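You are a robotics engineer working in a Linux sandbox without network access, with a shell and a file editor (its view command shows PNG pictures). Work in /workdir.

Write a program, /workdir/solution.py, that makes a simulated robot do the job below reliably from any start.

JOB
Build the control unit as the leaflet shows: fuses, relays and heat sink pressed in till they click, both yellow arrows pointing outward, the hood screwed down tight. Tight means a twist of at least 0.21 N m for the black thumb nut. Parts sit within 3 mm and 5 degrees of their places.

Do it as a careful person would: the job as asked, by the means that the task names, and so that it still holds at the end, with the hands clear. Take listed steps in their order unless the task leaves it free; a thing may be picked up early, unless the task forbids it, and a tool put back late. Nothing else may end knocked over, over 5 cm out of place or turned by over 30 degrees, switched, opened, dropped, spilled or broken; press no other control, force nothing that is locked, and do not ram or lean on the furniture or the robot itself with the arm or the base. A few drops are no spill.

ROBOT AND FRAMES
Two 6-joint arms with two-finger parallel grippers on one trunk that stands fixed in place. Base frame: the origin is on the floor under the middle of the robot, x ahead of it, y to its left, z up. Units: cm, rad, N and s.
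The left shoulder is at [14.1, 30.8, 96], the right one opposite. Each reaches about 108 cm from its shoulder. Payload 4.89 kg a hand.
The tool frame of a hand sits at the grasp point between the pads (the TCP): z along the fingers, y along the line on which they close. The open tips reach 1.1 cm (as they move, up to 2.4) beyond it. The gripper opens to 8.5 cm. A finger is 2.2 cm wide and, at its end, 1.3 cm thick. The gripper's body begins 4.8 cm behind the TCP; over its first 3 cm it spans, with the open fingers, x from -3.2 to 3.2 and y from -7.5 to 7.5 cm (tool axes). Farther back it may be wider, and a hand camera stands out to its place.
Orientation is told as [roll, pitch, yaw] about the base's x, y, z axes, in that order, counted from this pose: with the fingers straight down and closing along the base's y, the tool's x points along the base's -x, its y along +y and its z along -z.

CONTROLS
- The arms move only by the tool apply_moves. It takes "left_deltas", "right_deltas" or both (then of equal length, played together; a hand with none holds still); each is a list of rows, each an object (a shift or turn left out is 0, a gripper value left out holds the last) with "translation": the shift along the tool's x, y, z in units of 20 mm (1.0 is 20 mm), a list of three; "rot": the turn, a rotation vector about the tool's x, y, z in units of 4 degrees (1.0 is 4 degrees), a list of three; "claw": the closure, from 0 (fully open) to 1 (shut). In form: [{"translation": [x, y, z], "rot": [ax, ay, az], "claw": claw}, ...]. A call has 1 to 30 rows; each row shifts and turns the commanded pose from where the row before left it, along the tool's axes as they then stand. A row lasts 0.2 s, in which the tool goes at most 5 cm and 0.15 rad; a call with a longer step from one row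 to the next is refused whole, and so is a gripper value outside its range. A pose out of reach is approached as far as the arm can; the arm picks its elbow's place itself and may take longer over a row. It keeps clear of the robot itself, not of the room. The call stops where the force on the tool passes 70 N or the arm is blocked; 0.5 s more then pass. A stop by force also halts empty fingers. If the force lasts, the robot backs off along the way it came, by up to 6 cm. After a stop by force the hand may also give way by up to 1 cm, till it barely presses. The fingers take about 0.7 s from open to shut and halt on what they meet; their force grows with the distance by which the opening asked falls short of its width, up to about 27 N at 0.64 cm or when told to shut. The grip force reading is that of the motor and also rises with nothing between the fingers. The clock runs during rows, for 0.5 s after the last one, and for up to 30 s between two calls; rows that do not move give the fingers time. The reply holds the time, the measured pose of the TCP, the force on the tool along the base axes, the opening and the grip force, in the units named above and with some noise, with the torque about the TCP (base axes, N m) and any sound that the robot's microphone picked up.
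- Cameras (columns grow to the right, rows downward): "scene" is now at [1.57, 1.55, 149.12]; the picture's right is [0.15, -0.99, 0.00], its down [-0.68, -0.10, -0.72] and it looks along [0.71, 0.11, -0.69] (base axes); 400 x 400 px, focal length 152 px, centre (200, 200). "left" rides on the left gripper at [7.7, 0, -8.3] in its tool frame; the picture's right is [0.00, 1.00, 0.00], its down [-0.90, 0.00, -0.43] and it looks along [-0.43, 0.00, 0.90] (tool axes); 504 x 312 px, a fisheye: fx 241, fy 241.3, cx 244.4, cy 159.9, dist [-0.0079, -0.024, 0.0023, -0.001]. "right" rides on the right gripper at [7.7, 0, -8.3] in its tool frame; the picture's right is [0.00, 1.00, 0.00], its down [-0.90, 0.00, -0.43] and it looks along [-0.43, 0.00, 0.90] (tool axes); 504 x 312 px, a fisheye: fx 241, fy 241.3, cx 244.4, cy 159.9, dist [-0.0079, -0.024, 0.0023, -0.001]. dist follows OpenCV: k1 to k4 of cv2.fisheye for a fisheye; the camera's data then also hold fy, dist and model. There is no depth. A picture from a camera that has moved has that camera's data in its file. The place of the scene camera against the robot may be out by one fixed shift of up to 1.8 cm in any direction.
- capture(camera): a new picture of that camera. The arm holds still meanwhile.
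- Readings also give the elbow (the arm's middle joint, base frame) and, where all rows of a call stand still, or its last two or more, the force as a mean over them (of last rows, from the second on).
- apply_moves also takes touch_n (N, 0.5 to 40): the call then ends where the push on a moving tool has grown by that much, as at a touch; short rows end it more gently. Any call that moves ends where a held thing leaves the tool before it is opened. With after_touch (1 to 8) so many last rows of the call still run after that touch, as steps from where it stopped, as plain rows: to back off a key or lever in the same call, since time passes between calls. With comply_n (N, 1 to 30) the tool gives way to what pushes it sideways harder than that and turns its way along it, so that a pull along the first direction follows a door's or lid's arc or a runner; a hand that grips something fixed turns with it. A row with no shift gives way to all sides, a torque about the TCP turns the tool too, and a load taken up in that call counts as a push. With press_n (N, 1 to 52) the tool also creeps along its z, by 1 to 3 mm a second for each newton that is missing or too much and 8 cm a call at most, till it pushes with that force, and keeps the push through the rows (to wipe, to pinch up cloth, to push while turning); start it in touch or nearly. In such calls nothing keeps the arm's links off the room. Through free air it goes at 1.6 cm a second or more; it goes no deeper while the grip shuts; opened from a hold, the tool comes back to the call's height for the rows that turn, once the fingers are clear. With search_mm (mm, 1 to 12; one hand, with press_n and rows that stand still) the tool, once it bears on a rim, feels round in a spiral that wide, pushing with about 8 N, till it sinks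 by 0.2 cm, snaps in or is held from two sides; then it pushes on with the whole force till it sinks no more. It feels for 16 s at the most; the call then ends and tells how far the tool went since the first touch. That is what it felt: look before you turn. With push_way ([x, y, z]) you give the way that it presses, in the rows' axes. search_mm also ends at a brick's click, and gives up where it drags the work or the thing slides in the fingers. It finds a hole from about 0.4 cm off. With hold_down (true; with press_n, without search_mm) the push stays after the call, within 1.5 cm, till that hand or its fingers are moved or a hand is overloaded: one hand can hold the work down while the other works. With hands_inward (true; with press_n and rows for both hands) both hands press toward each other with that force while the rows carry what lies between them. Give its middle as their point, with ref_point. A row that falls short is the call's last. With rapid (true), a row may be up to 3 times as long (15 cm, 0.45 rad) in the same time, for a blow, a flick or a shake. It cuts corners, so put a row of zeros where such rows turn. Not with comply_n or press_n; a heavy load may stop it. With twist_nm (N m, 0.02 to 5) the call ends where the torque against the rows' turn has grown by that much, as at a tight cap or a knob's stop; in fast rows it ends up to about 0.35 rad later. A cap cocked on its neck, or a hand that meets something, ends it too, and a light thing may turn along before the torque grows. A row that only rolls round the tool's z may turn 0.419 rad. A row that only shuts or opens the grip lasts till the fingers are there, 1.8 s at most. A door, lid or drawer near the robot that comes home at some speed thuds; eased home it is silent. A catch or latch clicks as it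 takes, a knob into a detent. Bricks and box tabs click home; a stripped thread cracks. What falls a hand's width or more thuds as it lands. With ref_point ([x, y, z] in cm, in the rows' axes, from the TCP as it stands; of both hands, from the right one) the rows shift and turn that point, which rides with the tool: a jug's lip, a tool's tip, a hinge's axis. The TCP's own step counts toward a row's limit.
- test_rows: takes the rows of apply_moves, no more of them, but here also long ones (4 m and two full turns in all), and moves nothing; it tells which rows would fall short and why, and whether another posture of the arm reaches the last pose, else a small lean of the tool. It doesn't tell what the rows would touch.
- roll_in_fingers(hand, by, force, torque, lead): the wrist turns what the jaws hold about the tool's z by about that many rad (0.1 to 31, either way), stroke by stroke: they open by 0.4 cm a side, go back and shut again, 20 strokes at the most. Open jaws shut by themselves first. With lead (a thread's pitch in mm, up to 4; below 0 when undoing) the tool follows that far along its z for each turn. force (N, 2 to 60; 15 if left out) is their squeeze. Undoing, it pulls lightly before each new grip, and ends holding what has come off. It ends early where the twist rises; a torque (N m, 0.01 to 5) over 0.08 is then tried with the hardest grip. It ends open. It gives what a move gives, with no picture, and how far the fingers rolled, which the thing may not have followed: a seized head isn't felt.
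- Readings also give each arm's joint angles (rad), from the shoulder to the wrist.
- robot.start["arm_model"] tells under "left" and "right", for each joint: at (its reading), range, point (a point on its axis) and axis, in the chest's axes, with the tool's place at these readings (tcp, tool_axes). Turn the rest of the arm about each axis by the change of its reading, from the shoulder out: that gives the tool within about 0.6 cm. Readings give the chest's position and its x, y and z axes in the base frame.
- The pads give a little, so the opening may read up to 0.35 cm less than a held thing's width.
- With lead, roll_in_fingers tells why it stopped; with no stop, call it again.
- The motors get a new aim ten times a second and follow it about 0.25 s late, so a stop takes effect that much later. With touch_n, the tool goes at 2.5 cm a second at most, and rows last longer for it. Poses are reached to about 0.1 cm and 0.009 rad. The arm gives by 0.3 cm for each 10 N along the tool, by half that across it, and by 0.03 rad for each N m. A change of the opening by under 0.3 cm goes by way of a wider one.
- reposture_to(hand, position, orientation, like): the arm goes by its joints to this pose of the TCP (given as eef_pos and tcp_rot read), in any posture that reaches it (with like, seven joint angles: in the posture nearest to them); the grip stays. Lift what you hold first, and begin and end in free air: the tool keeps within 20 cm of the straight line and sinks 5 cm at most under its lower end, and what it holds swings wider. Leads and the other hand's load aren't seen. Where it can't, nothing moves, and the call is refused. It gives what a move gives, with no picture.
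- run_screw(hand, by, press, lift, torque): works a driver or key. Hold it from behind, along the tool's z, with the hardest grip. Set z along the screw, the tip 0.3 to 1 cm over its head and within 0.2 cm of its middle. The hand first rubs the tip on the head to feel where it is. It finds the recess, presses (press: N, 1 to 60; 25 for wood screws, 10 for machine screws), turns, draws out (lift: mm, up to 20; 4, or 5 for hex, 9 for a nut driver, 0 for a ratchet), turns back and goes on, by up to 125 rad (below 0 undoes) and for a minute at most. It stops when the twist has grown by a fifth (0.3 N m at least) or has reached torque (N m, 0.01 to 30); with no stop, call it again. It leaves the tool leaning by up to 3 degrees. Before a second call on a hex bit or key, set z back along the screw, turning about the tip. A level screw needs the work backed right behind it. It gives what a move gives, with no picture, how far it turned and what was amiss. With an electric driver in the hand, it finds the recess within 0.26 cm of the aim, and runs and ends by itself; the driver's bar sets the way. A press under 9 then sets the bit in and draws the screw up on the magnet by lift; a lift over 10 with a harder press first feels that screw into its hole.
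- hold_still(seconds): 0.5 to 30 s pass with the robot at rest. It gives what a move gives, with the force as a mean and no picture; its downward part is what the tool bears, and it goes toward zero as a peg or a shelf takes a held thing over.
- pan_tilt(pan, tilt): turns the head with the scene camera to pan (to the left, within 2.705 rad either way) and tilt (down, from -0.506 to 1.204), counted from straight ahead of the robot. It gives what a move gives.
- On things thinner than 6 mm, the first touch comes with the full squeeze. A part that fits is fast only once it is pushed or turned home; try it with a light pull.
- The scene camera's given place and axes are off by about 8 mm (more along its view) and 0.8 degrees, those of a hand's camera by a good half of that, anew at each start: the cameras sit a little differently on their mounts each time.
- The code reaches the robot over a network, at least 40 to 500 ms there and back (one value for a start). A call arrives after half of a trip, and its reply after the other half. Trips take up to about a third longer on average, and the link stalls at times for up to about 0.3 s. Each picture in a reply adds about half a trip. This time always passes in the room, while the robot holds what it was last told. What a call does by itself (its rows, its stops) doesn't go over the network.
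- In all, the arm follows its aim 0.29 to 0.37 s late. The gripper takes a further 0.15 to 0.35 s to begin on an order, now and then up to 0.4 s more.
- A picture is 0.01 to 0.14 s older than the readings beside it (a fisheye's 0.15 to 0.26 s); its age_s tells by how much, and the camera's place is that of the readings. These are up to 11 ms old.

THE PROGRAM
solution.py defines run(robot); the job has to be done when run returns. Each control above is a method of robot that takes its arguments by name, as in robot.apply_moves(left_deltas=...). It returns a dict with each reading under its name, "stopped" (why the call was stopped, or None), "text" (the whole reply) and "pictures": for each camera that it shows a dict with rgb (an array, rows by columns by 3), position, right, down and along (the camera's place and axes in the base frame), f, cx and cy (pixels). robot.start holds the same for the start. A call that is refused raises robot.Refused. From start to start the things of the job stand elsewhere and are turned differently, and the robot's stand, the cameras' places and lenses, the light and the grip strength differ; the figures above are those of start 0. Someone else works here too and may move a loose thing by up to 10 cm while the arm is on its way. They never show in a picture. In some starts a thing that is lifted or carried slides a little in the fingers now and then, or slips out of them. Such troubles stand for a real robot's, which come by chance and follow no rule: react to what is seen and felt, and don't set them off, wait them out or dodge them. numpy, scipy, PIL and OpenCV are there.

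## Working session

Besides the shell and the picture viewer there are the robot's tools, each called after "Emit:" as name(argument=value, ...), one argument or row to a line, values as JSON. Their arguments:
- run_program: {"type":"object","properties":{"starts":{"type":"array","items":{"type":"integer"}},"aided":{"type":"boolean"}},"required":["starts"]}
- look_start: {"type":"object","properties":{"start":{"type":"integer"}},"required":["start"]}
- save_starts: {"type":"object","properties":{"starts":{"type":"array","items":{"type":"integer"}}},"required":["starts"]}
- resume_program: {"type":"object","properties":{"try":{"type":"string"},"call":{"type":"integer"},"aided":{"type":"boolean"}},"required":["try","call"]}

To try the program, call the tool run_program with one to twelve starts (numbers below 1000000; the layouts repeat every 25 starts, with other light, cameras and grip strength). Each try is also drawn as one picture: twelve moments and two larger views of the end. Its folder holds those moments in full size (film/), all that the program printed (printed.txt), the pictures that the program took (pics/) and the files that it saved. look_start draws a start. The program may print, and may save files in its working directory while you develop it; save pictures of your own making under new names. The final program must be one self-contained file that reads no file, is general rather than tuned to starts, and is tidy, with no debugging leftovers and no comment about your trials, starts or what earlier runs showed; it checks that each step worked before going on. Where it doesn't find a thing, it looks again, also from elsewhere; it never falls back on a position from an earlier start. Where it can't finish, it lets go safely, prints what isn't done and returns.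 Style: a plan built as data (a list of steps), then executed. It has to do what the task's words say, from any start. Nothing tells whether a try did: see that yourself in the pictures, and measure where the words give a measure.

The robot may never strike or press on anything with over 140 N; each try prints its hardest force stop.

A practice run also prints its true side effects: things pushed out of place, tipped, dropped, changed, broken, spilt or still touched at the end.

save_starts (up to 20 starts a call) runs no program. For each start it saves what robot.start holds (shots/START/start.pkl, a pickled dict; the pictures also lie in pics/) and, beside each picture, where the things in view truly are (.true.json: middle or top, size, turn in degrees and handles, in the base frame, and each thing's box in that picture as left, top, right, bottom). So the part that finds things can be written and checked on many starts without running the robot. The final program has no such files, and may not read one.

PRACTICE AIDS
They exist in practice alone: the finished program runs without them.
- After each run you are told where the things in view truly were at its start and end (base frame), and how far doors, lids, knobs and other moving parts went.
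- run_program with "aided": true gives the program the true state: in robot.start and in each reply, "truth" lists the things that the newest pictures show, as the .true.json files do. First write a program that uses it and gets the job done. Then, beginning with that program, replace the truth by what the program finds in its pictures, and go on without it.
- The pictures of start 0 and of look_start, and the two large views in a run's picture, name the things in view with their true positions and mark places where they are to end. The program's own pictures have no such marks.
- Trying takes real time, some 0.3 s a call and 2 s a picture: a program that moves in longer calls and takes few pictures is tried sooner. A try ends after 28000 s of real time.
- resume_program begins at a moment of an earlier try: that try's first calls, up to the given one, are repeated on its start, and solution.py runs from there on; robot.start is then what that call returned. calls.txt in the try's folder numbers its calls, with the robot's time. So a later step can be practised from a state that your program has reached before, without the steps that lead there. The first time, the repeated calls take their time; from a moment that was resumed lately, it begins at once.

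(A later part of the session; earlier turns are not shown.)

```bash
cd /workdir && ls -la . src && cat build.py && cat src/a_geom.py src/b_shape.py
```

```text
.:
total 216
drwxr-xr-x  7 agent agent  4096 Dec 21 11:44 .
drwxr-xr-x 22 root  root   4096 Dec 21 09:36 ..
-rw-r--r--  1 agent agent  1759 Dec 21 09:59 ba0.py
-rw-r--r--  1 agent agent  1164 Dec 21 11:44 bias.py
-rw-r--r--  1 agent agent   881 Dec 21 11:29 build.py
-rw-r--r--  1 agent agent  7287 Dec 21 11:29 dev.py
-rw-r--r--  1 agent agent   705 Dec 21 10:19 dl.py
-rw-r--r--  1 agent agent  7521 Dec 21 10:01 eng0.py
-rw-r--r--  1 agent agent  1721 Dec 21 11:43 err.py
-rw-r--r--  1 agent agent  2568 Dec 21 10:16 exp1.py
-rw-r--r--  1 agent agent  2704 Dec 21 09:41 lib0.py
-rw-r--r--  1 agent agent  3814 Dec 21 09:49 lib1.py
-rw-r--r--  1 agent agent   912 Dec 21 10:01 m1.py
-rw-r--r--  1 agent agent  1792 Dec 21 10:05 m2.py
-rw-r--r--  1 agent agent  2936 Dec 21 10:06 m3.py
-rw-r--r--  1 agent agent  1649 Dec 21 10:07 m4.py
-rw-r--r--  1 agent agent   739 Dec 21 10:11 m5.py
-rw-r--r--  1 agent agent   455 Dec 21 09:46 mont.py
drwxr-xr-x  2 agent agent  4096 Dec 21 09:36 pics
drwxr-xr-x 29 agent agent  4096 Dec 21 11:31 runs
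drwxr-xr-x 27 agent agent  4096 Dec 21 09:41 shots
-rw-r--r--  1 agent agent   647 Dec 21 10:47 show.py
-rw-r--r--  1 agent agent  1186 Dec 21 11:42 slides.py
-rw-r--r--  1 agent agent 75384 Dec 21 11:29 solution.py
drwxr-xr-x  2 agent agent  4096 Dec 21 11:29 src
drwxr-xr-x  3 agent agent  4096 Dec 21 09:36 start0
-rw-r--r--  1 agent agent  1736 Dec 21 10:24 t1.py
-rw-r--r--  1 agent agent  2166 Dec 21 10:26 t2.py
-rw-r--r--  1 agent agent  3146 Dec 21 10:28 t3.py
-rw-r--r--  1 agent agent  1633 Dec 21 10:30 t4.py
-rw-r--r--  1 agent agent   613 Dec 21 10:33 t5.py
-rw-r--r--  1 agent agent  1474 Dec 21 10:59 t6.py
-rw-r--r--  1 agent agent   443 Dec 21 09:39 tab.py
-rw-r--r--  1 agent agent  3634 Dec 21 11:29 tl.py

src:
total 88
drwxr-xr-x 2 agent agent  4096 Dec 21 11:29 .
drwxr-xr-x 7 agent agent  4096 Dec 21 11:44 ..
-rw-r--r-- 1 agent agent  1760 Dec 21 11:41 a_geom.py
-rw-r--r-- 1 agent agent  6573 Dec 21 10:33 b_shape.py
-rw-r--r-- 1 agent agent  5100 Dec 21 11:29 c_parts.py
-rw-r--r-- 1 agent agent  8614 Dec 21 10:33 d_vision.py
-rw-r--r-- 1 agent agent  6907 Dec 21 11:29 e_arm.py
-rw-r--r-- 1 agent agent 14520 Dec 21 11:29 f_scene.py
-rw-r--r-- 1 agent agent 24575 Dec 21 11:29 g_builder.py
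"""python build.py [final] [fill] [stop=N] [only=hood,nut] [extra=file]"""
import sys,glob,pickle,zlib,base64,re
o=dict((a.split('=')+[True])[:2] for a in sys.argv[1:])
s=''.join(open(f).read() for f in sorted(glob.glob('/workdir/src/*.py')))
if o.get('final'):
    s=''.join(l for l in s.splitlines(True) if not l.rstrip().endswith('#D'))
else:
    s=''.join(l for l in s.splitlines(True) if not l.rstrip().endswith('#F'))
    if o.get('extra'): s+='\n'+open(o['extra']).read()
    d=open('/workdir/dev.py').read()
    if o.get('fill'): d=d.replace('FILL = False','FILL = True')
    if o.get('stop'): d=d.replace('STOP_AT = 99','STOP_AT = '+o['stop'])
    if o.get('only'): d=d.replace('ONLY = None','ONLY = %r'%o['only'].split(','))
    s+=d
s=s.replace('  #F\n','\n')
compile(s,'solution.py','exec')
open('/workdir/solution.py','w').write(s); print(len(s.splitlines()),'lines')
import collections
import functools
import itertools

import cv2
import numpy as np
from scipy.spatial.transform import Rotation

# ---------------------------------------------------------------- geometry

inv = np.linalg.inv
DOWN = np.diag([-1.0, 1.0, -1.0])        # the tool's axes with the fingers straight down


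def turn(vector):
    """The rotation matrix of a rotation vector."""
    return cv2.Rodrigues(np.asarray(vector, float))[0]


def frame(position=(0, 0, 0), rotation=None):
    T = np.eye(4)
    T[:3, 3] = position
    if rotation is not None:
        T[:3, :3] = rotation
    return T


def flat(x, y, z, yaw=0.0):
    """The frame of something that stands upright."""
    return frame((x, y, z), turn((0, 0, yaw)))


def nudge(six):
    return frame(six[:3], turn(six[3:6]))


def put(T, points):
    return np.asarray(points, float) @ T[:3, :3].T + T[:3, 3]


def wrap(angle, period=2 * np.pi):
    return (angle + period / 2) % period - period / 2


def heading(T):
    return float(np.arctan2(T[1, 0], T[0, 0]))


def unit(angle):
    return np.array([np.cos(angle), np.sin(angle)])


def hand_axes(yaw, lean=(0.0, 0.0)):
    """Tool axes for a turn about the vertical and a lean of the fingers toward (x, y), in rad."""
    return turn((lean[1], -lean[0], 0)) @ turn((0, 0, yaw)) @ DOWN


def yaw_and_lean(R):
    along = R[:3, 2]
    level = np.hypot(along[0], along[1])
    lean = along[:2] * (np.arctan2(level, -along[2]) / level if level > 1e-9 else 1.0)
    return heading(turn((lean[1], -lean[0], 0)).T @ R[:3, :3] @ DOWN), lean


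def pose_error(T, goal):
    """Shift and rotation vector (base axes) that take T to goal."""
    return np.r_[goal[:3, 3] - T[:3, 3], Rotation.from_matrix(goal[:3, :3] @ T[:3, :3].T).as_rotvec()]



# ---------------------------------------------------------------- shapes

class Shape:
    """The edges that a thing shows in a picture, and the convex solids that it fills."""

    FACES = 10

    def __init__(self, gap=0.15):
        self.gap = gap
        self.points, self.tangents = np.zeros((0, 3)), np.zeros((0, 3))
        self.tubes = []
        self.normals, self.offsets = np.zeros((0, self.FACES, 3)), np.zeros((0, self.FACES))
        self.balls = np.zeros((0, 4))
        self.extent = np.zeros(3)

    def _edge(self, points, tangents):
        self.points = np.r_[self.points, points]
        self.tangents = np.r_[self.tangents, np.broadcast_to(tangents, points.shape)]
        return self

    def _spread(self, length):
        count = max(1, round(length / self.gap))
        trim = min(0.12, length / 4)
        return trim + (np.arange(count)[:, None] + 0.5) / count * (length - 2 * trim)

    def line(self, a, b):
        way = np.subtract(b, a, dtype=float)
        length = np.linalg.norm(way)
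        return self._edge(a + self._spread(length) * way / length, way / length)

    def outline(self, *corners):
        for a, b in zip(corners, corners[1:] + corners[:1]):
            self.line(a, b)
        return self

    def rect(self, x, y, size_x, size_y, z):
        return self.outline(*[(x + i * size_x / 2, y + j * size_y / 2, z) for i, j in CORNERS])

    def circle(self, middle, radius, axis=2):
        count = max(12, round(2 * np.pi * radius / self.gap))
        cos, sin = unit(np.arange(count)[:, None] * 2 * np.pi / count)
        u, v, _ = np.roll(np.eye(3), 2 - axis, axis=0)
        return self._edge(middle + radius * (cos * u + sin * v), cos * v - sin * u)

    def solid(self, normals, offsets):
        index = np.arange(self.FACES) % len(offsets)
        self.normals = np.r_[self.normals, [np.asarray(normals, float)[index]]]
        self.offsets = np.r_[self.offsets, [np.asarray(offsets, float)[index]]]
        return self

    def _fill(self, low, high):
        """Balls that stand for the block from low to high when it is the one that moves."""
        size = np.subtract(high, low)
        self.extent = np.abs([self.extent, low, high]).max(0)
        radius = np.clip(size.min() / 2, 0.3, 1.5)
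        lines = [np.linspace(a + radius, b - radius, int(np.ceil((b - a) / radius / 1.2 - 0.7))) if b - a > 2.01 * radius
                 else [(a + b) / 2] for a, b in zip(low, high)]
        middles = np.stack(np.meshgrid(*lines), -1).reshape(-1, 3)
        self.balls = np.r_[self.balls, np.c_[middles, np.full(len(middles), radius)]]

    def block(self, x, y, size_x, size_y, bottom, top):
        low, high = np.array([x - size_x / 2, y - size_y / 2, bottom]), np.array([x + size_x / 2, y + size_y / 2, top])
        self._fill(low, high)
        return self.solid(np.r_[np.eye(3), -np.eye(3)], np.r_[high, -low])

    def box(self, x, y, size_x, size_y, bottom, top):
        for i, j in CORNERS:
            self.line(*[(x + i * size_x / 2, y + j * size_y / 2, z) for z in (bottom, top)])
        return self.block(x, y, size_x, size_y, bottom, top).rect(x, y, size_x, size_y, top).rect(x, y, size_x, size_y, bottom)

    def rod(self, foot, radius, length, axis=2, rims=(0, 1)):
        foot = np.array(foot, float)
        u, v, w = np.roll(np.eye(3), 2 - axis, axis=0)
        cos, sin = unit(np.arange(8)[:, None] * np.pi / 4)
        normals = np.r_[cos * u + sin * v, [w, -w]]
        self._fill(foot - radius * (u + v), foot + radius * (u + v) + length * w)
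        self.solid(normals, normals @ foot + np.r_[[0.92 * radius] * 8, length, 0])
        self.tubes.append((foot + self._spread(length) * w, w, radius))
        for rim in rims:
            self.circle(foot + rim * length * w, radius, axis)
        return self

    def edges(self, eye):
        """Edge points and their directions, with the outlines that round parts have from eye."""
        points, tangents = [self.points], [self.tangents]
        for spine, axis, radius in self.tubes:
            way = eye - spine[0]
            way -= axis * (way @ axis)
            distance = max(np.linalg.norm(way), radius * 1.01)
            share = radius / distance
            for side in (-1, 1):
                points.append(spine + share * (share * way + side * np.sqrt(1 - share ** 2) * np.cross(axis, way)))
                tangents.append(np.broadcast_to(axis, spine.shape))
        return np.vstack(points), np.vstack(tangents)

    def _heights(self, points):
        return (self.normals.reshape(-1, 3) @ points.T).reshape(*self.offsets.shape, -1) - self.offsets[..., None]

    def hides(self, points, eye, grow=-0.01):
        """Which points lie behind a solid as seen from eye."""
        at_point, at_eye = self._heights(points) - grow, self._heights(eye[None]) - grow
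        with np.errstate(divide="ignore", invalid="ignore"):
            crossing = at_point / (at_point - at_eye)
        enter = np.where(at_point > 0, np.where(at_eye > 0, 2, crossing), 0).max(1)
        leave = np.where((at_eye > 0) & (at_point <= 0), crossing, 1).min(1)
        return (enter < leave).any(0)

    def distance(self, points):
        """A lower bound on each point's distance from the solids."""
        return self._heights(points).max(1).min(0)


CORNERS = ((-1, -1), (1, -1), (1, 1), (-1, 1))
FULL_OPENING = 8.5
CAMERA_MOUNT = frame((7.69, 0, -8.3), np.array([[0, 1, 0], [-0.9027, 0, -0.4303], [-0.4303, 0, 0.9027]]).T)


def fingertip(opening):
    """How far the fingertips reach beyond the TCP at this opening."""
    return np.sqrt(5.75 ** 2 - (opening / 2 - 0.57) ** 2) - 3.3


@functools.lru_cache(None)
def finger_shape(millimetres):
    """Pads, links and knuckles at an opening, in the tool frame."""
    opening = millimetres / 10
    tip, shape = fingertip(opening), Shape()
    for side in (-1, 1):
        shape.block(0, side * (opening / 2 + 0.5), 2.2, 1.0, tip - 4, tip)
        shape.block(0, side * (opening / 2 + 1.2), 1.8, 1.0, tip - 4, tip - 0.9)
        shape.block(0, side * (opening / 2 + 1.9), 3.9, 3.8, tip - 8, tip - 3.6)
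        shape.block(0, side * (opening / 4 + 4.0), 2.6, 2.8, -8, tip - 4.4)
    return shape.block(0, 0, 6.4, 7.6, -8, -4.8)


@functools.lru_cache(None)
def hand_balls(millimetres):
    """Balls (x, y, z, radius) that stand for the whole hand, in the tool frame."""
    wrist = [(0, 0, z, 4.2) for z in np.arange(-10, -29, -3.0)]
    camera = [(x, y, z, 2.4) for x, z in ((8.0, -9.5), (5.0, -11.5)) for y in (-1, 1)]
    return np.r_[finger_shape(millimetres).balls, wrist, camera]
```

```bash
cd /workdir && cat src/c_parts.py src/e_arm.py
```

```text
# ---------------------------------------------------------------- the things of the job

PLATE_TOP, SPACER_HEIGHT, BOARD_TOP, HOOD_TOP, HANDLE_HEIGHT = 0.63, 1.2, 0.16, 5.76, 8.57
STUDS = [(6.0 * i, 4.0 * j) for i, j in CORNERS]
PILLARS = [(-8.8, -4.4), (8.8, 4.4)]
RELAY_SOCKETS = [(-4.9, 2.0), (-4.9, -2.0)]
FUSE_CLIPS = [(3.6, -0.5), (3.6, -3.0)]
SINK_SOCKET, FAN_POCKET, INLET_POCKET = (3.4, 2.9), (-9.8, 0.0), (9.6, 0.0)


def socket(shape, place, size_x, size_y, bottom, top, wall=0.3):
    x, y = place
    for side in (-1, 1):
        shape.block(x + side * (size_x - wall) / 2, y, wall, size_y, bottom, top)
        shape.block(x, y + side * (size_y - wall) / 2, size_x, wall, bottom, top)
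    shape.rect(x, y, size_x, size_y, top).rect(x, y, size_x, size_y, bottom)
    for z in (bottom, top):
        shape.rect(x, y, size_x - 2 * wall, size_y - 2 * wall, z)


def chassis_shape():
    shape = Shape(0.3).block(0, 0, 22.5, 12.5, 0, PLATE_TOP).rect(0, 0, 22.5, 12.52, PLATE_TOP)
    shape.rect(0, 0, 8.03, 1.42, PLATE_TOP).rect(0, -5.79, 8.0, 0.95, PLATE_TOP)
    for x, y in STUDS:
        shape.rod((x, y, PLATE_TOP), 0.19, 2.1, rims=())
    for x, y in PILLARS:
        shape.rod((x, y, PLATE_TOP), 0.49, 5.52).rod((x, y, 6.15), 0.29, 1.65, rims=(1,))
    socket(shape, FAN_POCKET, 2.17, 5.66, PLATE_TOP, 1.72)
    socket(shape, INLET_POCKET, 2.62, 5.66, PLATE_TOP, 1.56)
    return shape


def board_shape():
    shape = Shape(0.2).block(0, 0, 14, 10, 0, BOARD_TOP).rect(0, 0, 14, 10, BOARD_TOP)
    shape.block(-0.6, 0, 2.2, 2.8, BOARD_TOP, 2.72).rect(-0.6, 0, 2.2, 2.8, 2.72)
    for x in (-1.26, 0.06):
        shape.line((x, -1.3, 2.72), (x, 1.3, 2.72))
    for x, y in STUDS:
        shape.circle((x, y, BOARD_TOP), 0.47)
    for place in RELAY_SOCKETS:
        socket(shape, place, 3.5, 2.8, BOARD_TOP, 0.73)
    socket(shape, SINK_SOCKET, 3.68, 2.86, BOARD_TOP, 0.62)
    for x, y in FUSE_CLIPS:
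        for side in (-1, 1):
            shape.block(x + side * 1.45, y, 0.6, 1.7, BOARD_TOP, 1.04)
    return shape


def fuse_shape():
    shape = Shape(0.12).rod((-1.9, 0, 0), 0.5, 3.8, axis=0)
    return shape.circle((-1, 0, 0), 0.51, axis=0).circle((1, 0, 0), 0.51, axis=0)


def sink_shape():
    shape = Shape(0.2).block(0, 0, 3.0, 2.2, 0, 2.45)
    for x in np.linspace(-1.41, 1.41, 8):
        shape.rect(x, 0, 0.18, 2.2, 2.45)
    for i, j in CORNERS:
        shape.line((i * 1.5, j * 1.1, 0), (i * 1.5, j * 1.1, 2.45))
    return shape


def arrowed_box(size_x, size_y, height, tail, point):
    return Shape().box(0, 0, size_x, size_y, 0, height).outline((tail, -0.71, height), (point, 0, height), (tail, 0.71, height))


def hood_shape():
    shape = Shape(0.3).block(0, 0, 22.55, 12.5, 0, HOOD_TOP).rect(0, 0, 22.55, 12.5, HOOD_TOP)
    for i, j in CORNERS:
        shape.line((i * 11.27, j * 6.25, 0), (i * 11.27, j * 6.25, HOOD_TOP))
    for side, (x, y) in zip((-1, 1), PILLARS):
        shape.line((-11.27, side * 6.25, 0), (11.27, side * 6.25, 0))
        shape.circle((x, y, HOOD_TOP), 0.77).circle((x, y, HOOD_TOP), 0.37)
        shape.rod((side * 4.5, 0, HOOD_TOP), 0.56, 1.7, rims=()).block(side * 4.2, 0, 1.7, 1.1, 7.5, 9.1)
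    return shape.rod((-3.3, 0, HANDLE_HEIGHT), 0.56, 6.6, axis=0, rims=())


def leaflet_shape():
    slope = np.array([0, -26.5, 13.4]) / 29.7
    shape = Shape(1.0).outline((-21, 0, 0.05), (21, 0, 0.05), (21, 13.4, 26.5), (-21, 13.4, 26.5))
    shape.extent = np.array([21, 19.3, 26.5])
    return shape.solid([slope, (1, 0, 0), (-1, 0, 0), (0, 1, 0), (0, 0, 1), (0, 0, -1)], [0, 21, 21, 19.3, 26.5, 0])


SHAPES = {
    "chassis": chassis_shape(),
    "board": board_shape(),
    "hood": hood_shape(),
    "leaflet": leaflet_shape(),
    "rest": Shape(0.3).block(0, 0, 6.1, 10, 0, 0.2).rect(0, 0, 6.1, 10, 0.2),
    "fuse": fuse_shape(),
    "sink": sink_shape(),
    "relay": Shape().box(0, 0, 2.77, 2.08, 0, 2.44),
    "inlet": arrowed_box(1.96, 4.92, 3.21, -0.3, 0.77),
    "fan": arrowed_box(1.47, 4.95, 4.96, -0.42, 0.64),
    "spacer": Shape(0.1).rod((0, 0, 0), 0.59, SPACER_HEIGHT).circle((0, 0, SPACER_HEIGHT), 0.24),
    "nut": Shape().rod((0, 0, 0.7), 1.37, 1.17).rod((0, 0, 0), 0.76, 0.7, rims=(0,)).circle((0, 0, 1.87), 0.31),
}

# The smallest turn about the vertical after which a thing looks the same; 0 for round ones.
PERIOD = {"hood": np.pi, "rest": np.pi, "fuse": np.pi, "sink": np.pi, "relay": np.pi, "spacer": 0.0, "nut": 0.0}
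ARROWED = ("inlet", "fan")


class Thing:
    def __init__(self, kind, pose):
        self.kind, self.pose, self.shape = kind, pose, SHAPES[kind]
        self.period = PERIOD.get(kind, 2 * np.pi)
        self.fitted = False
        self.evidence = 0.0           # the sum of its edge matches
        self.detail = 0.0             # pixels to the cm in the picture that its pose is from

    @property
    def place(self):
        return self.pose[:3, 3]

    def covers(self, point):
        x, y, _ = put(inv(self.pose), point)
        return abs(x) < self.shape.extent[0] + 0.3 and (0 if self.kind == "leaflet" else -self.shape.extent[1] - 0.3) < y < self.shape.extent[1] + 0.3


# ---------------------------------------------------------------- the arms

class Trouble(Exception):
    """A step did not go as planned."""


GRAIN = np.array([0.1] * 3 + [np.radians(0.5)] * 3)        # the arm follows its aim in steps of this size


class Arm:
    """One arm: its reach, its moves and its camera."""

    def __init__(self, robot, side):
        self.robot, self.side = robot, side
        model = robot.start["arm_model"][side]
        joints = np.array(model["point"]) + robot.start["chest position"]
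        axes = np.array(model["axis"])
        tcp = np.array(model["tcp"]) + robot.start["chest position"]
        self.shoulder = joints[0]
        self.span = sum(np.linalg.norm(np.cross(joints[b] - joints[a], axes[1])) for a, b in ((1, 3), (3, 4)))
        self.sidestep = (joints[5] - joints[0]) @ axes[1]
        self.wrist_link = abs((joints[6] - joints[5]) @ axes[5])
        self.hand_length = abs((tcp - joints[5]) @ axes[6])
        self.lens = np.eye(4)             # the camera's true place against its given one
        self.calibrated = False
        self.bias = np.zeros(6)           # from the readings to the pose that the pictures give
        self.sounds = ""
        self.load, self.hold = None, None  # the thing in the fingers, and its pose in the tool frame
        self.note(robot.start)

    def note(self, reply):
        self.reply = reply
        axes = Rotation.from_euler("xyz", reply[self.side + "_tcp_rot"]).as_matrix() @ DOWN
        self.read_pose = frame(reply[self.side + "_eef_pos"], axes)
        self.pose = frame(self.read_pose[:3, 3] + self.bias[:3], turn(self.bias[3:]) @ axes)
        self.opening = reply[self.side + "_gripper_width"]
        self.force = np.array(reply[self.side + "_wrist_force"])
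        self.sounds += " " + str(reply.get("heard") or "")
        return reply

    def posture(self, T):
        """The bearing of the arm's plane and the two wrist joints' places for the tool pose T."""
        outer = T[:3, 3] - self.hand_length * T[:3, 2]
        way = outer - self.shoulder
        bearing = np.arctan2(way[1], way[0]) - np.arcsin(np.clip(self.sidestep / np.hypot(way[0], way[1]), -1, 1))
        across = np.r_[unit(bearing + np.pi / 2), 0]
        link = np.cross(T[:3, 2], across)
        return bearing, outer, outer - self.wrist_link * link / np.linalg.norm(link)

    def roll(self, T):
        _, outer, inner = self.posture(T)
        link = (outer - inner) / self.wrist_link
        return np.arctan2(link @ T[:3, 1], -link @ T[:3, 0])

    def stretch(self, T):
        return np.sqrt(max(np.sum((self.posture(T)[2] - self.shoulder) ** 2) - self.sidestep ** 2, 0))

    def spare_reach(self, T):
        """By how many cm the arm could stretch farther than to T; negative where T is out of reach."""
        stretch = self.stretch(T)
        return min(self.span - stretch, stretch - 22, (2.96 - abs(self.roll(T))) * 30)

    def drawn_in(self, T, least=0.0):
        """T, moved toward the shoulder by at least this much and till it is within reach."""
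        inward = np.r_[-unit(self.posture(T)[0]), 0]
        for pull in least + np.arange(60):
            if self.stretch(frame(inward * pull) @ T) < self.span - 0.7:
                break
        return frame(inward * pull) @ T

    def balls(self, T, opening, load=None, hold=None):
        """Balls that stand for the hand, the wrist and what is held, with the tool at T."""
        bearing, outer, inner = self.posture(T)
        housing = inner - np.r_[unit(bearing + np.pi / 2), 0] * self.sidestep
        wrist = [outer + (inner - outer) * f for f in (0, 0.5, 1, 1.25)] + [inner + (housing - inner) * f for f in (0.4, 0.8, 1.25)]
        parts = [(T, hand_balls(round(opening * 10)))] + ([(T @ hold, load.shape.balls)] if load else [])
        return np.vstack([np.c_[put(pose, balls[:, :3]), balls[:, 3]] for pose, balls in parts] + [np.c_[wrist, [5.0] * len(wrist)]])

    def between(self, start, goal, step, angle=0.13):
        """Poses along the straight way to goal; the wrist rolls the way round that its range allows."""
        (yaw0, lean0), (yaw1, lean1) = yaw_and_lean(start), yaw_and_lean(goal)
        expected = self.posture(goal)[0] - self.roll(goal) - self.posture(start)[0] + self.roll(start)
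        swing = expected + wrap(yaw1 - yaw0 - expected)
        shift = goal[:3, 3] - start[:3, 3]
        count = max(1, int(np.ceil(max(np.linalg.norm(shift) / step, np.hypot(swing, np.linalg.norm(lean1 - lean0)) / angle))))
        return [frame(start[:3, 3] + shift * f, hand_axes(yaw0 + swing * f, lean0 + (lean1 - lean0) * f))
                for f in np.arange(1, count + 1) / count]

    def play(self, rows, **options):
        """Runs rows; tells why they were cut short, or None."""
        for first in range(0, len(rows), 30):
            reply = self.note(self.robot.apply_moves(**{self.side + "_deltas": rows[first:first + 30]}, **options))
            stop = reply["stopped"] or next((key for key in reply if "reach" in key), None)
            if stop and "left the tool" in stop and self.load:
                raise Trouble("the %s has slipped out" % self.load.kind)
            if stop:
                return stop
        return None

    def move(self, *goals, step=4.0, rest=2, **options):
        rows, last = [], self.pose
        for goal in goals:
            for T in self.between(last, goal, step):
                change = inv(last) @ T
                rows.append({"translation": (change[:3, 3] / 2).tolist(),
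                             "rot": (Rotation.from_matrix(change[:3, :3]).as_rotvec(degrees=True) / 4).tolist()})
                last = T
        return self.play(rows + [{} for _ in range(rest)], **options)

    def go(self, *goals, **options):
        """A move that should meet nothing."""
        stop = self.move(*goals, **options)
        if stop:
            raise Trouble(stop)

    def correct(self, pose, goal):
        """Takes pose, which rides with the tool, to goal in whole steps; tells whether it was off."""
        error = pose_error(pose, goal) / GRAIN
        change = np.trunc(error + 0.35 * np.sign(error)) * GRAIN
        if change.any():
            self.go(frame(pose[:3, 3] + change[:3], turn(change[3:]) @ pose[:3, :3]) @ inv(pose) @ self.pose, step=0.5, rest=3)
        return change.any()

    def grip(self, opening):
        self.play([{"claw": float(np.clip(1 - opening / FULL_OPENING, 0, 1))}, {}, {}])

    def press(self, force, rows, **options):
        """Pushes straight down with this force."""
        return self.play([{} for _ in range(rows)], press_n=force, push_way=(-self.pose[2, :3]).tolist(), **options)

    def look(self):
        view = View(self, self.robot.capture(camera=self.side)["pictures"][self.side])
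        self.bias += 0.3 * (pose_error(self.read_pose, view.tool) - self.bias)
        self.pose = view.tool
        return view
```

```bash
cd /workdir && cat src/d_vision.py
```

```text
# ---------------------------------------------------------------- pictures

def camera_frame(picture):
    u, _, v = np.linalg.svd(np.array([picture["right"], picture["down"], picture["along"]]).T)
    return frame(picture["position"], u @ v)


def sample(image, uv):
    uv = uv.astype(np.float32)
    return cv2.remap(image, uv[..., 0], uv[..., 1], cv2.INTER_LINEAR)


class View:
    """A picture of a hand camera, with the hand's pose and opening when it was taken."""

    def __init__(self, arm, picture):
        self.arm, self.data, self.opening = arm, picture, arm.opening
        self.given = camera_frame(picture)
        self.tool = self.given @ inv(CAMERA_MOUNT)
        self.image = cv2.GaussianBlur(np.asarray(picture["rgb"], np.float32), (0, 0), 0.6)
        self.centre = np.array([picture["cx"], picture["cy"]])
        self.focus = np.array([picture["f"], picture["fy"]])
        self.colours = None

    @property
    def camera(self):
        return self.given @ self.arm.lens

    def _stretch(self, angle):
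        return np.polyval([*self.data["dist"][::-1], 1], angle ** 2)

    def project(self, points, camera=None):
        q = put(inv(self.camera if camera is None else camera), points)
        off_axis = np.maximum(np.hypot(q[..., 0], q[..., 1]), 1e-9)
        angle = np.minimum(np.arctan2(off_axis, q[..., 2]), 1.5)
        return self.centre + self.focus * q[..., :2] * (angle * self._stretch(angle) / off_axis)[..., None]

    def rays(self, uv):
        plane = (np.asarray(uv, float) - self.centre) / self.focus
        angle = bent = np.maximum(np.linalg.norm(plane, axis=-1, keepdims=True), 1e-9)
        for _ in range(6):
            angle = bent / self._stretch(angle)
        return np.concatenate([plane * np.sin(angle) / bent, np.cos(angle)], -1) @ self.camera[:3, :3].T

    def on_level(self, uv, z):
        rays, eye = self.rays(uv), self.camera[:3, 3]
        return eye + rays * (z - eye[2]) / np.minimum(rays[..., 2:], -1e-3)

    def scale(self, point):
        """Pixels to the cm at that point."""
        return self.focus[0] / np.linalg.norm(point - self.camera[:3, 3])

    def inside(self, uv):
        return (np.linalg.norm(uv - self.centre, axis=-1) < 232) & (uv[..., 1] > 4) & (uv[..., 1] < len(self.image) - 6)

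    def hidden(self, points, others, grow=0.15):
        """Which points the fingers or other things cover."""
        covered = np.zeros(len(points), bool)
        fingers = finger_shape(round(self.opening * 10))
        for shape, pose in [(fingers, self.tool)] + [(thing.shape, thing.pose) for thing in others]:
            back = inv(pose)
            covered |= shape.hides(put(back, points), put(back, self.camera[:3, 3]), grow if shape is fingers else -0.02)
        return covered

    def grid(self, step):
        rows, columns = self.image.shape[:2]
        return np.stack(np.meshgrid(np.arange(0, columns, step), np.arange(0, rows, step)), -1) + (step - 1) / 2

    def enlarge(self, mask):
        return cv2.resize(mask.astype(np.uint8), self.image.shape[1::-1], interpolation=cv2.INTER_NEAREST) > 0

    def directions(self):
        """For each pixel, the doubled angle of the colour gradient, scaled by how surely there is an edge."""
        gx, gy = (cv2.Sobel(self.image, cv2.CV_32F, i, 1 - i, scale=1 / 8) for i in (1, 0))
        xx, yy, xy = (gx * gx).sum(2), (gy * gy).sum(2), (gx * gy).sum(2)
        floor = cv2.GaussianBlur(xx + yy, (0, 0), 2.0) * 0.5 + 20
        return np.dstack([xx - yy, 2 * xy]) / (xx + yy + floor)[..., None]

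    def edge_offsets(self, uv, normals, reach):
        """How far along each normal the nearest clear edge lies, and how much to trust it."""
        steps = np.arange(-reach - 1, reach + 1.01, 0.5)
        line = uv[:, None] + normals[:, None] * steps[:, None]
        profile = sum(sample(self.image, line + side * normals[:, None, ::-1] * (1, -1)) for side in (-0.7, 0, 0.7)) / 3
        slope = np.linalg.norm(profile[:, 2:] - profile[:, :-2], axis=2)
        before, peak, after, steps = slope[:, :-2], slope[:, 1:-1], slope[:, 2:], steps[2:-2]
        merit = np.where((peak >= before) & (peak > after), peak * np.exp(-0.5 * (steps / (0.6 * reach)) ** 2), 0)
        best = np.arange(len(uv)), merit.argmax(1)
        before, peak, after = before[best], peak[best], after[best]
        offsets = steps[best[1]] + 0.25 * (before - after) / np.minimum(before - 2 * peak + after, -1e-6)
        found = merit[best] > 0
        return np.where(found, offsets, 0), np.clip((peak - 3) / 15, 0, 1) * found


def visible_edges(shape, pose, view, others=(), spacing=0.0):
    """The shape's edge points that this view shows, with their pixels and normals in the picture."""
    eye = put(inv(pose), view.camera[:3, 3])
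    stride = max(1, int(spacing / shape.gap / view.scale(pose[:3, 3])))
    points, tangents = (part[::stride] for part in shape.edges(eye))
    uv = view.project(put(pose, points))
    along = view.project(put(pose, points + 0.01 * tangents)) - uv
    length = np.linalg.norm(along, axis=1)
    keep = view.inside(uv) & (length > 0.0025 * view.scale(pose[:3, 3]))
    if keep.any():
        keep[keep] = ~shape.hides(points[keep], eye) & ~view.hidden(put(pose, points[keep]), others)
    return points[keep], uv[keep], along[keep, ::-1] * (1, -1) / length[keep, None]


def scan(shape, poses, views, reach, others=(), ways=((1, 0, 0), (0, 1, 0))):
    """Of these poses, each shifted by up to reach along two ways, the one whose edges match best, and that match."""
    scale = max(view.scale(poses[0][:3, 3]) for view in views)
    count = min(int(reach * scale + 0.99), 16)
    steps = np.arange(-count, count + 1) * reach / max(count, 1)
    shifts = np.stack(np.meshgrid(steps, steps), -1).reshape(-1, 2)
    ways = np.asarray(ways, float)
    best = -1.0, poses[0]
    for pose in poses:
        total, seen = np.zeros(len(shifts)), 6
        for view in views:
            points, uv, normals = visible_edges(shape, pose, view, others, spacing=2.5)
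            if len(points):
                drift = np.stack([view.project(put(pose, points) + 0.1 * way) - uv for way in ways]) * 10
                field = sample(view.directions, uv + np.tensordot(shifts, drift, 1))
                doubled = np.c_[normals[:, 0] ** 2 - normals[:, 1] ** 2, 2 * normals[:, 0] * normals[:, 1]]
                total += field.reshape(len(shifts), -1) @ doubled.ravel()
                seen += len(points)
        if total.max() / seen > best[0]:
            best = total.max() / seen, frame(shifts[total.argmax()] @ ways) @ pose
    return best[1], best[0]


def match(shape, pose, views, others=()):
    return scan(shape, [pose], views, 0, others)[1]


def solve(shape, views, model, spread, others=(), reaches=(3, 2, 1.5)):
    """The parameters that lay the shape's edges on the pictures' edges.

    model(x, view) gives the thing's pose and the camera's; spread is how far each parameter may be from zero.
    """
    spread = np.asarray(spread, float)
    x, free = np.zeros(len(spread)), np.flatnonzero(spread)
    prior = spread[free] ** -2
    for reach in reaches:
        misses, slopes, trusts = [np.zeros(0)], [np.zeros((0, len(free)))], [np.zeros(0)]
        for view in views:
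            pose, camera = model(x, view)
            points, uv, normals = visible_edges(shape, view.camera @ inv(camera) @ pose, view, others)
            if len(points):
                offsets, trust = view.edge_offsets(uv, normals, reach)
                varied = [model(x + 1e-4 * np.eye(len(x))[i], view) for i in free]
                slopes.append(np.stack([((view.project(put(T, points), C) - uv) * normals).sum(1) for T, C in varied], 1) / 1e-4)
                misses.append(-offsets)
                trusts.append(trust)
        miss, slope, trust = np.concatenate(misses), np.vstack(slopes), np.concatenate(trusts)
        step = np.zeros(len(free))
        for _ in range(10):
            weight = trust / (1 + ((miss + slope @ step) / max(0.35, reach / 5)) ** 2) ** 1.5 / 0.5 ** 2
            step = -np.linalg.solve(slope.T @ (slope * weight[:, None]) + np.diag(prior), slope.T @ (weight * miss) + prior * x[free])
        x[free] += step
    return x


def refine(shape, pose, views, spread, others=(), about=None):
    """The pose fitted to the pictures; spread holds for shifts and turns along the axes of the frame about."""
    about = pose if about is None else about
    rest = inv(about) @ pose
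    return about @ nudge(solve(shape, views, lambda x, view: (about @ nudge(x) @ rest, view.camera), spread, others)) @ rest
```

```bash
cd /workdir && cat src/f_scene.py
```

```text
# ---------------------------------------------------------------- what lies where

BENCH_HEIGHT = 74.0          # a first guess; the calibration measures it
FUSE_ON_REST = 1.26

# kind: (colour, least and greatest patch in cm2, height of the patch's middle, least edge match), large things first
SIGNS = {
    "chassis": ("grey", 120, 420, 0.6, 0.33),
    "hood": ("smoke", 110, 520, 4.0, 0.28),
    "board": ("green", 50, 200, 0.2, 0.33),
    "rest": ("grey", 30, 90, 0.2, 0.33),
    "inlet": ("blue", 4, 30, 1.9, 0.35),
    "relay": ("orange", 2.5, 17, 1.4, 0.35),
    "fan": ("black", 4, 40, 2.7, 0.35),
    "nut": ("black", 2.5, 12, 1.3, 0.38),
    "fuse": ("white", 1.0, 5.5, 0.9, 0.28),
    "sink": ("metal", 2.5, 18, 1.8, 0.2),
    "spacer": ("white", 0.25, 3.2, 1.0, 0.25),
}


def tint_of(image):
    """How much greener than red, and than blue, each pixel is (logarithms)."""
    logs = np.log(image + 8)
    return logs[..., 1:2] - logs[..., [0, 2]]


def patches(mask, close=3):
    closed = cv2.morphologyEx(mask.astype(np.uint8), cv2.MORPH_CLOSE, np.ones((close, close)))
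    count, labels, stats, middles = cv2.connectedComponentsWithStats(closed)
    return [(stats[i, cv2.CC_STAT_AREA], middles[i], labels, i) for i in range(1, count) if stats[i, cv2.CC_STAT_AREA] > 3]


def rectangle_of(points, z):
    """The frame (x along it, y away from the robot) and the size of the least rectangle round these points."""
    middle, size, angle = cv2.minAreaRect(points[:, :2].astype(np.float32))
    yaw = np.radians(angle) + (np.pi / 2 if size[0] < size[1] else 0)
    return flat(*middle, z, yaw if unit(yaw + np.pi / 2) @ middle > 0 else yaw + np.pi), np.sort(size)[::-1]


def find_bench(picture):
    """The green mat as the scene camera shows it, or None."""
    image = cv2.GaussianBlur(np.asarray(picture["rgb"], np.float32), (0, 0), 1.0)
    rows, columns = np.indices(image.shape[:2])
    camera = camera_frame(picture)
    rays = np.dstack([columns - picture["cx"], rows - picture["cy"], np.full(rows.shape, picture["f"])]) @ camera[:3, :3].T
    ground = camera[:2, 3] + rays[..., :2] * (BENCH_HEIGHT - camera[2, 3]) / np.minimum(rays[..., 2:], -0.1)
    near = (np.linalg.norm(ground, axis=2) < 160) & (image[..., 1] > 50)
    tint = tint_of(image)
    tint -= np.median(tint[near], 0)
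    green = near & (tint @ (1, 0.7) > 0.12) & (tint[..., 0] > 0.05) & (tint[..., 1] > -0.01)
    if green.sum() < 800:
        return None
    mat = near & (np.linalg.norm(tint - np.median(tint[green], 0), axis=2) < 0.075)
    pieces = patches(cv2.morphologyEx(mat.astype(np.uint8), cv2.MORPH_OPEN, np.ones((3, 3))), 1)
    largest = max([area for area, *_ in pieces], default=0)
    if largest < 500:
        return None
    return rectangle_of(ground[np.isin(pieces[0][2], [i for area, _, _, i in pieces if area > 0.08 * largest])], BENCH_HEIGHT)


def silhouette(view, thing, grow=0):
    points = thing.shape.edges(put(inv(thing.pose), view.camera[:3, 3]))[0]
    mask = np.zeros(view.image.shape[:2], np.uint8)
    cv2.fillConvexPoly(mask, cv2.convexHull(np.round(view.project(put(thing.pose, points))).astype(np.int32)), 1)
    return cv2.dilate(mask, np.ones((2 * grow + 1, 2 * grow + 1))) > 0


def arrow_way(view, thing):
    """Above zero where the yellow arrow on top points along the thing's x, below zero where against it, else 0."""
    x, y = np.meshgrid(np.linspace(-1, 1, 41) * thing.shape.extent[0], np.linspace(-1.2, 1.2, 25))
    points = put(thing.pose, np.stack([x, y, np.full(x.shape, thing.shape.extent[2])], -1))
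    colour = np.log(sample(view.image, view.project(points)) + 8)
    warmth = colour[..., 0] - colour[..., 2]
    yellow = warmth > (np.percentile(warmth, 97) + max(np.percentile(warmth, 30), 0)) / 2
    if np.percentile(warmth, 97) < 0.4 or view.hidden(points[yellow], ()).any():
        return 0
    off = x[yellow] - x[yellow].mean()
    skew = (off ** 3).mean() / (off ** 2).mean() ** 1.5
    return skew if abs(skew) > 0.15 else 0


def turned(pose, angles):
    return [pose @ flat(0, 0, 0, angle) for angle in angles]


class Scene:
    """The bench and the things on it, as far as the pictures have shown them."""

    def __init__(self, bench, size):
        self.bench, self.size = bench, size
        self.level = BENCH_HEIGHT
        self.things = []
        self.wall = bench @ flat(0, size[1] / 2 - 5, 0)

    def all(self, kind):
        return [thing for thing in self.things if thing.kind == kind]

    def loose(self, kind):
        return [thing for thing in self.all(kind) if not thing.fitted]

    def near(self, thing, distance=25):
        return [other for other in self.things if other is not thing and np.linalg.norm(other.place - thing.place) < distance]

    def inside_bench(self, points):
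        """How far these points lie inside the mat's edges."""
        return (self.size / 2 - np.abs(put(inv(self.bench), points)[..., :2])).min(-1)

    def clearance(self, balls, ignore=()):
        """The least gap between these balls and the wall or any thing; the bench top is left to the caller."""
        middles, radii = balls[:, :3], balls[:, 3]
        gap = (-put(inv(self.wall), middles)[:, 1] - radii).min()
        for thing in self.things:
            if thing not in ignore:
                local = put(inv(thing.pose), middles)
                close = np.linalg.norm(np.maximum(np.abs(local) - thing.shape.extent, 0), axis=1) - radii < min(gap, 4)
                if close.any():
                    gap = min(gap, (thing.shape.distance(local[close]) - radii[close]).min())
        return min(gap, 4)

    def colours(self, view):
        """Masks of the colours that matter, judged against the mat in the same picture."""
        if view.colours is None:
            grid = view.grid(3)
            ground = view.on_level(grid, self.level)
            clear = view.inside(grid) & (view.focus[0] / np.linalg.norm(ground - view.camera[:3, 3], axis=2) > 3.2)
            clear &= ~view.hidden(ground.reshape(-1, 3), (), 0.3).reshape(clear.shape)
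            inward = self.inside_bench(ground)
            within, around = view.enlarge(clear & (inward > 0.5)), view.enlarge(clear & (inward > -3))
            tint, light = tint_of(view.image), np.log(view.image + 8).mean(2)
            greenness = tint @ (1, 0.7)
            mat = within & (greenness > 0.1) & (greenness < 0.5) & (view.image[..., 1] > 60)
            if mat.sum() < 500:
                view.colours = collections.defaultdict(lambda: np.zeros_like(mat))
                return view.colours
            usual = np.median(tint[mat & (greenness >= np.median(greenness[mat]))], 0)
            for _ in range(3):
                mat = view.enlarge(clear & (inward > -8)) & (np.linalg.norm(tint - usual, axis=2) < 0.06) & (view.image[..., 1] > 50)
                usual = np.median(tint[mat], 0)
            red, blue = np.moveaxis(usual - tint, 2, 0)
            share = mat.astype(np.float32)
            light -= ((cv2.GaussianBlur(light * share, (0, 0), 10) + 1e-3 * np.median(light[mat]))
                      / (cv2.GaussianBlur(share, (0, 0), 10) + 1e-3))
            grey = (red > 0.075) & (red < 0.26) & (blue > -0.12) & (blue < 0.22)
            yellow = (red > 0.12) & (red < 0.42) & (blue < -0.3)
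            view.colours = {
                "seen": around,
                "mat": mat & (np.abs(light) < 0.3),
                "grey": within & (grey | yellow),
                "metal": within & (red > -0.05) & (red < 0.26) & ((red > 0.05) | (light < -0.2)),
                "white": around & grey & (light > 0.07),
                "black": around & (light < -0.55) & (red > -0.07) & (np.abs(blue) < 0.3),
                "smoke": around & (np.abs(red) < 0.075) & (blue > 0.05) & (blue < 0.22),
                "green": around & (red < -0.1) & (blue < -0.02),
                "blue": around & (blue > 0.33),
                "orange": around & (red > 0.4) & (blue < -0.25),
            }
        return view.colours

    def measure_bench(self, views):
        ground = [view.on_level(np.argwhere(cv2.erode(self.colours(view)["mat"].astype(np.uint8), np.ones((5, 5))))[::7, ::-1], self.level)
                  for view in views]
        ground = put(inv(self.bench), np.vstack(ground))
        if len(ground) > 1000:
            low, high = np.percentile(ground[:, :2], (0.02, 99.98), axis=0)
            self.bench, self.size = self.bench @ flat(*(low + high) / 2, 0), high - low + 1
        for view in views:
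            view.colours = None

    def find_leaflet(self, views):
        """Takes the large white sheet's near edge for the foot of the leaflet."""
        ground = [view.on_level(np.argwhere(labels == i)[::3, ::-1], self.level) for view in views
                  for area, middle, labels, i in patches(self.colours(view)["white"], 5)
                  if area > 100 * view.scale(view.on_level(middle, self.level)) ** 2]
        ground = put(inv(self.bench), np.vstack(ground + [np.zeros((0, 3))]))
        ground = ground[ground[:, 1] > 0]
        if len(ground) > 300:
            foot = ground[ground[:, 1] < np.percentile(ground[:, 1], 0.5) + 6]
            pose = self.bench @ flat(np.percentile(foot[:, 0], (2, 98)).mean(), np.percentile(foot[:, 1], 2), 0)
            pose = scan(SHAPES["leaflet"], turned(pose, np.arange(-0.16, 0.17, 0.02)), views, 3.5)[0]
            self.things.append(Thing("leaflet", refine(SHAPES["leaflet"], pose, views, (1, 1, 0, 0, 0, 0.05))))

    def track(self, thing, views, reach, swing=0.0, others=None):
        """The pose near the known one that fits these pictures best, and how well."""
        others = self.near(thing) if others is None else others
        step = 1.5 / (max(view.scale(thing.place) for view in views) * np.hypot(*thing.shape.extent[:2]))
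        count = int(np.ceil(min(swing, thing.period / 2) / step))
        pose = scan(thing.shape, turned(thing.pose, np.arange(-count, count + 1) * step), views, reach, others)[0]
        pose = refine(thing.shape, pose, views, (0.3, 0.3, 0, 0, 0, 0.05 if thing.period else 0), others)
        if thing.kind in ARROWED and views[0].scale(thing.place) > 9 and arrow_way(views[0], Thing(thing.kind, pose)) < 0:
            pose = pose @ flat(0, 0, 0, np.pi)
        return pose, match(thing.shape, pose, views, others)

    def shift_unit(self, change):
        for thing in self.things:
            if thing.fitted:
                thing.pose = change @ thing.pose

    def share_in_view(self, thing, view, others):
        corners = put(thing.pose, thing.shape.points[::max(1, len(thing.shape.points) // 40)])
        return np.mean(view.inside(view.project(corners)) & ~view.hidden(corners, others))

    def resting_height(self, kind, place):
        if kind != "fuse":
            return self.level
        on_rest = any((np.abs(put(inv(rest.pose), place)[:2]) < rest.shape.extent[:2]).all() for rest in self.all("rest"))
        return self.level + (FUSE_ON_REST if on_rest else 0.5)

    def review(self, thing, view, others):
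        """Checks a known thing against a picture: moves it a little, or forgets it where the mat is bare."""
        scale = view.scale(thing.place)
        if scale < 4 or self.share_in_view(thing, view, others) < 0.75:
            return
        pose, quality = self.track(thing, [view], 0.5 if view.arm.calibrated and thing.detail > 7 else 1.3, 0.04, others)
        colours = self.colours(view)
        patch = silhouette(view, Thing(thing.kind, pose)) & colours["seen"]
        if quality > SIGNS[thing.kind][4] and (colours[SIGNS[thing.kind][0]] & patch).sum() > 0.15 * patch.sum():
            thing.evidence += quality
            if scale > min(thing.detail, 8):
                thing.pose, thing.detail = pose, scale
        elif scale > min(thing.detail, 8) or (colours["mat"] & patch).sum() > 0.85 * patch.sum():
            self.things.remove(thing)

    def discover(self, kind, view, larger):
        colour, least, most, height, wanted = SIGNS[kind]
        free = self.colours(view)[colour].copy()
        for thing in larger + self.all(kind):
            if free.any() and (kind, thing.kind) != ("fuse", "rest"):
                free &= ~silhouette(view, thing, 3)
        for area, middle, labels, index in patches(free, 3 if least < 30 else 7):
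            place = view.on_level(middle, self.level + height)
            scale = view.scale(place)
            if not least < area / scale ** 2 < most:
                continue
            thing = Thing(kind, flat(*place[:2], self.resting_height(kind, place)))
            if least >= 30:
                outline = rectangle_of(view.on_level(np.argwhere(labels == index)[:, ::-1], self.level + height), self.level)[0]
                starts = turned(outline, np.arange(0, thing.period, np.pi / (2 if kind == "rest" else 1)) + (np.pi / 2 if kind == "rest" else 0))
                tries = [self.track(Thing(kind, start), [view], 3.0, 0.25, larger) for start in starts]
                thing.pose, quality = max(tries, key=lambda result: result[1])
            else:
                thing.pose, quality = self.track(thing, [view], 0.4 + 0.3 * height, np.pi, larger)
            patch = silhouette(view, thing, 1)
            inner = ((labels == index) & patch).sum()
            if quality > wanted and inner > 0.65 * area and inner > (0.2 if colour in ("white", "metal") else 0.35) * patch.sum():
                thing.evidence, thing.detail = quality, scale
                self.add(thing, larger)

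    def add(self, thing, larger):
        """Enters a new thing, unless a better known one of the same or a larger kind stands there."""
        for other in self.things[:]:
            if {thing.kind, other.kind} != {"fuse", "rest"} and not other.fitted and (
                    other.covers(thing.place) or thing.covers(other.place)):
                if other in larger or other.kind == thing.kind:
                    return
                self.things.remove(other)
        self.things.append(thing)

    def notice(self, views):
        """Brings the list of things up to date with these pictures."""
        larger = [thing for thing in self.things if thing.fitted or thing.kind not in SIGNS]
        for kind in SIGNS:
            for view in views:
                for thing in self.loose(kind):
                    self.review(thing, view, larger)
                if kind not in ("chassis", "hood", "board", "rest") or not self.all(kind):
                    self.discover(kind, view, larger)
            larger += self.loose(kind)
```

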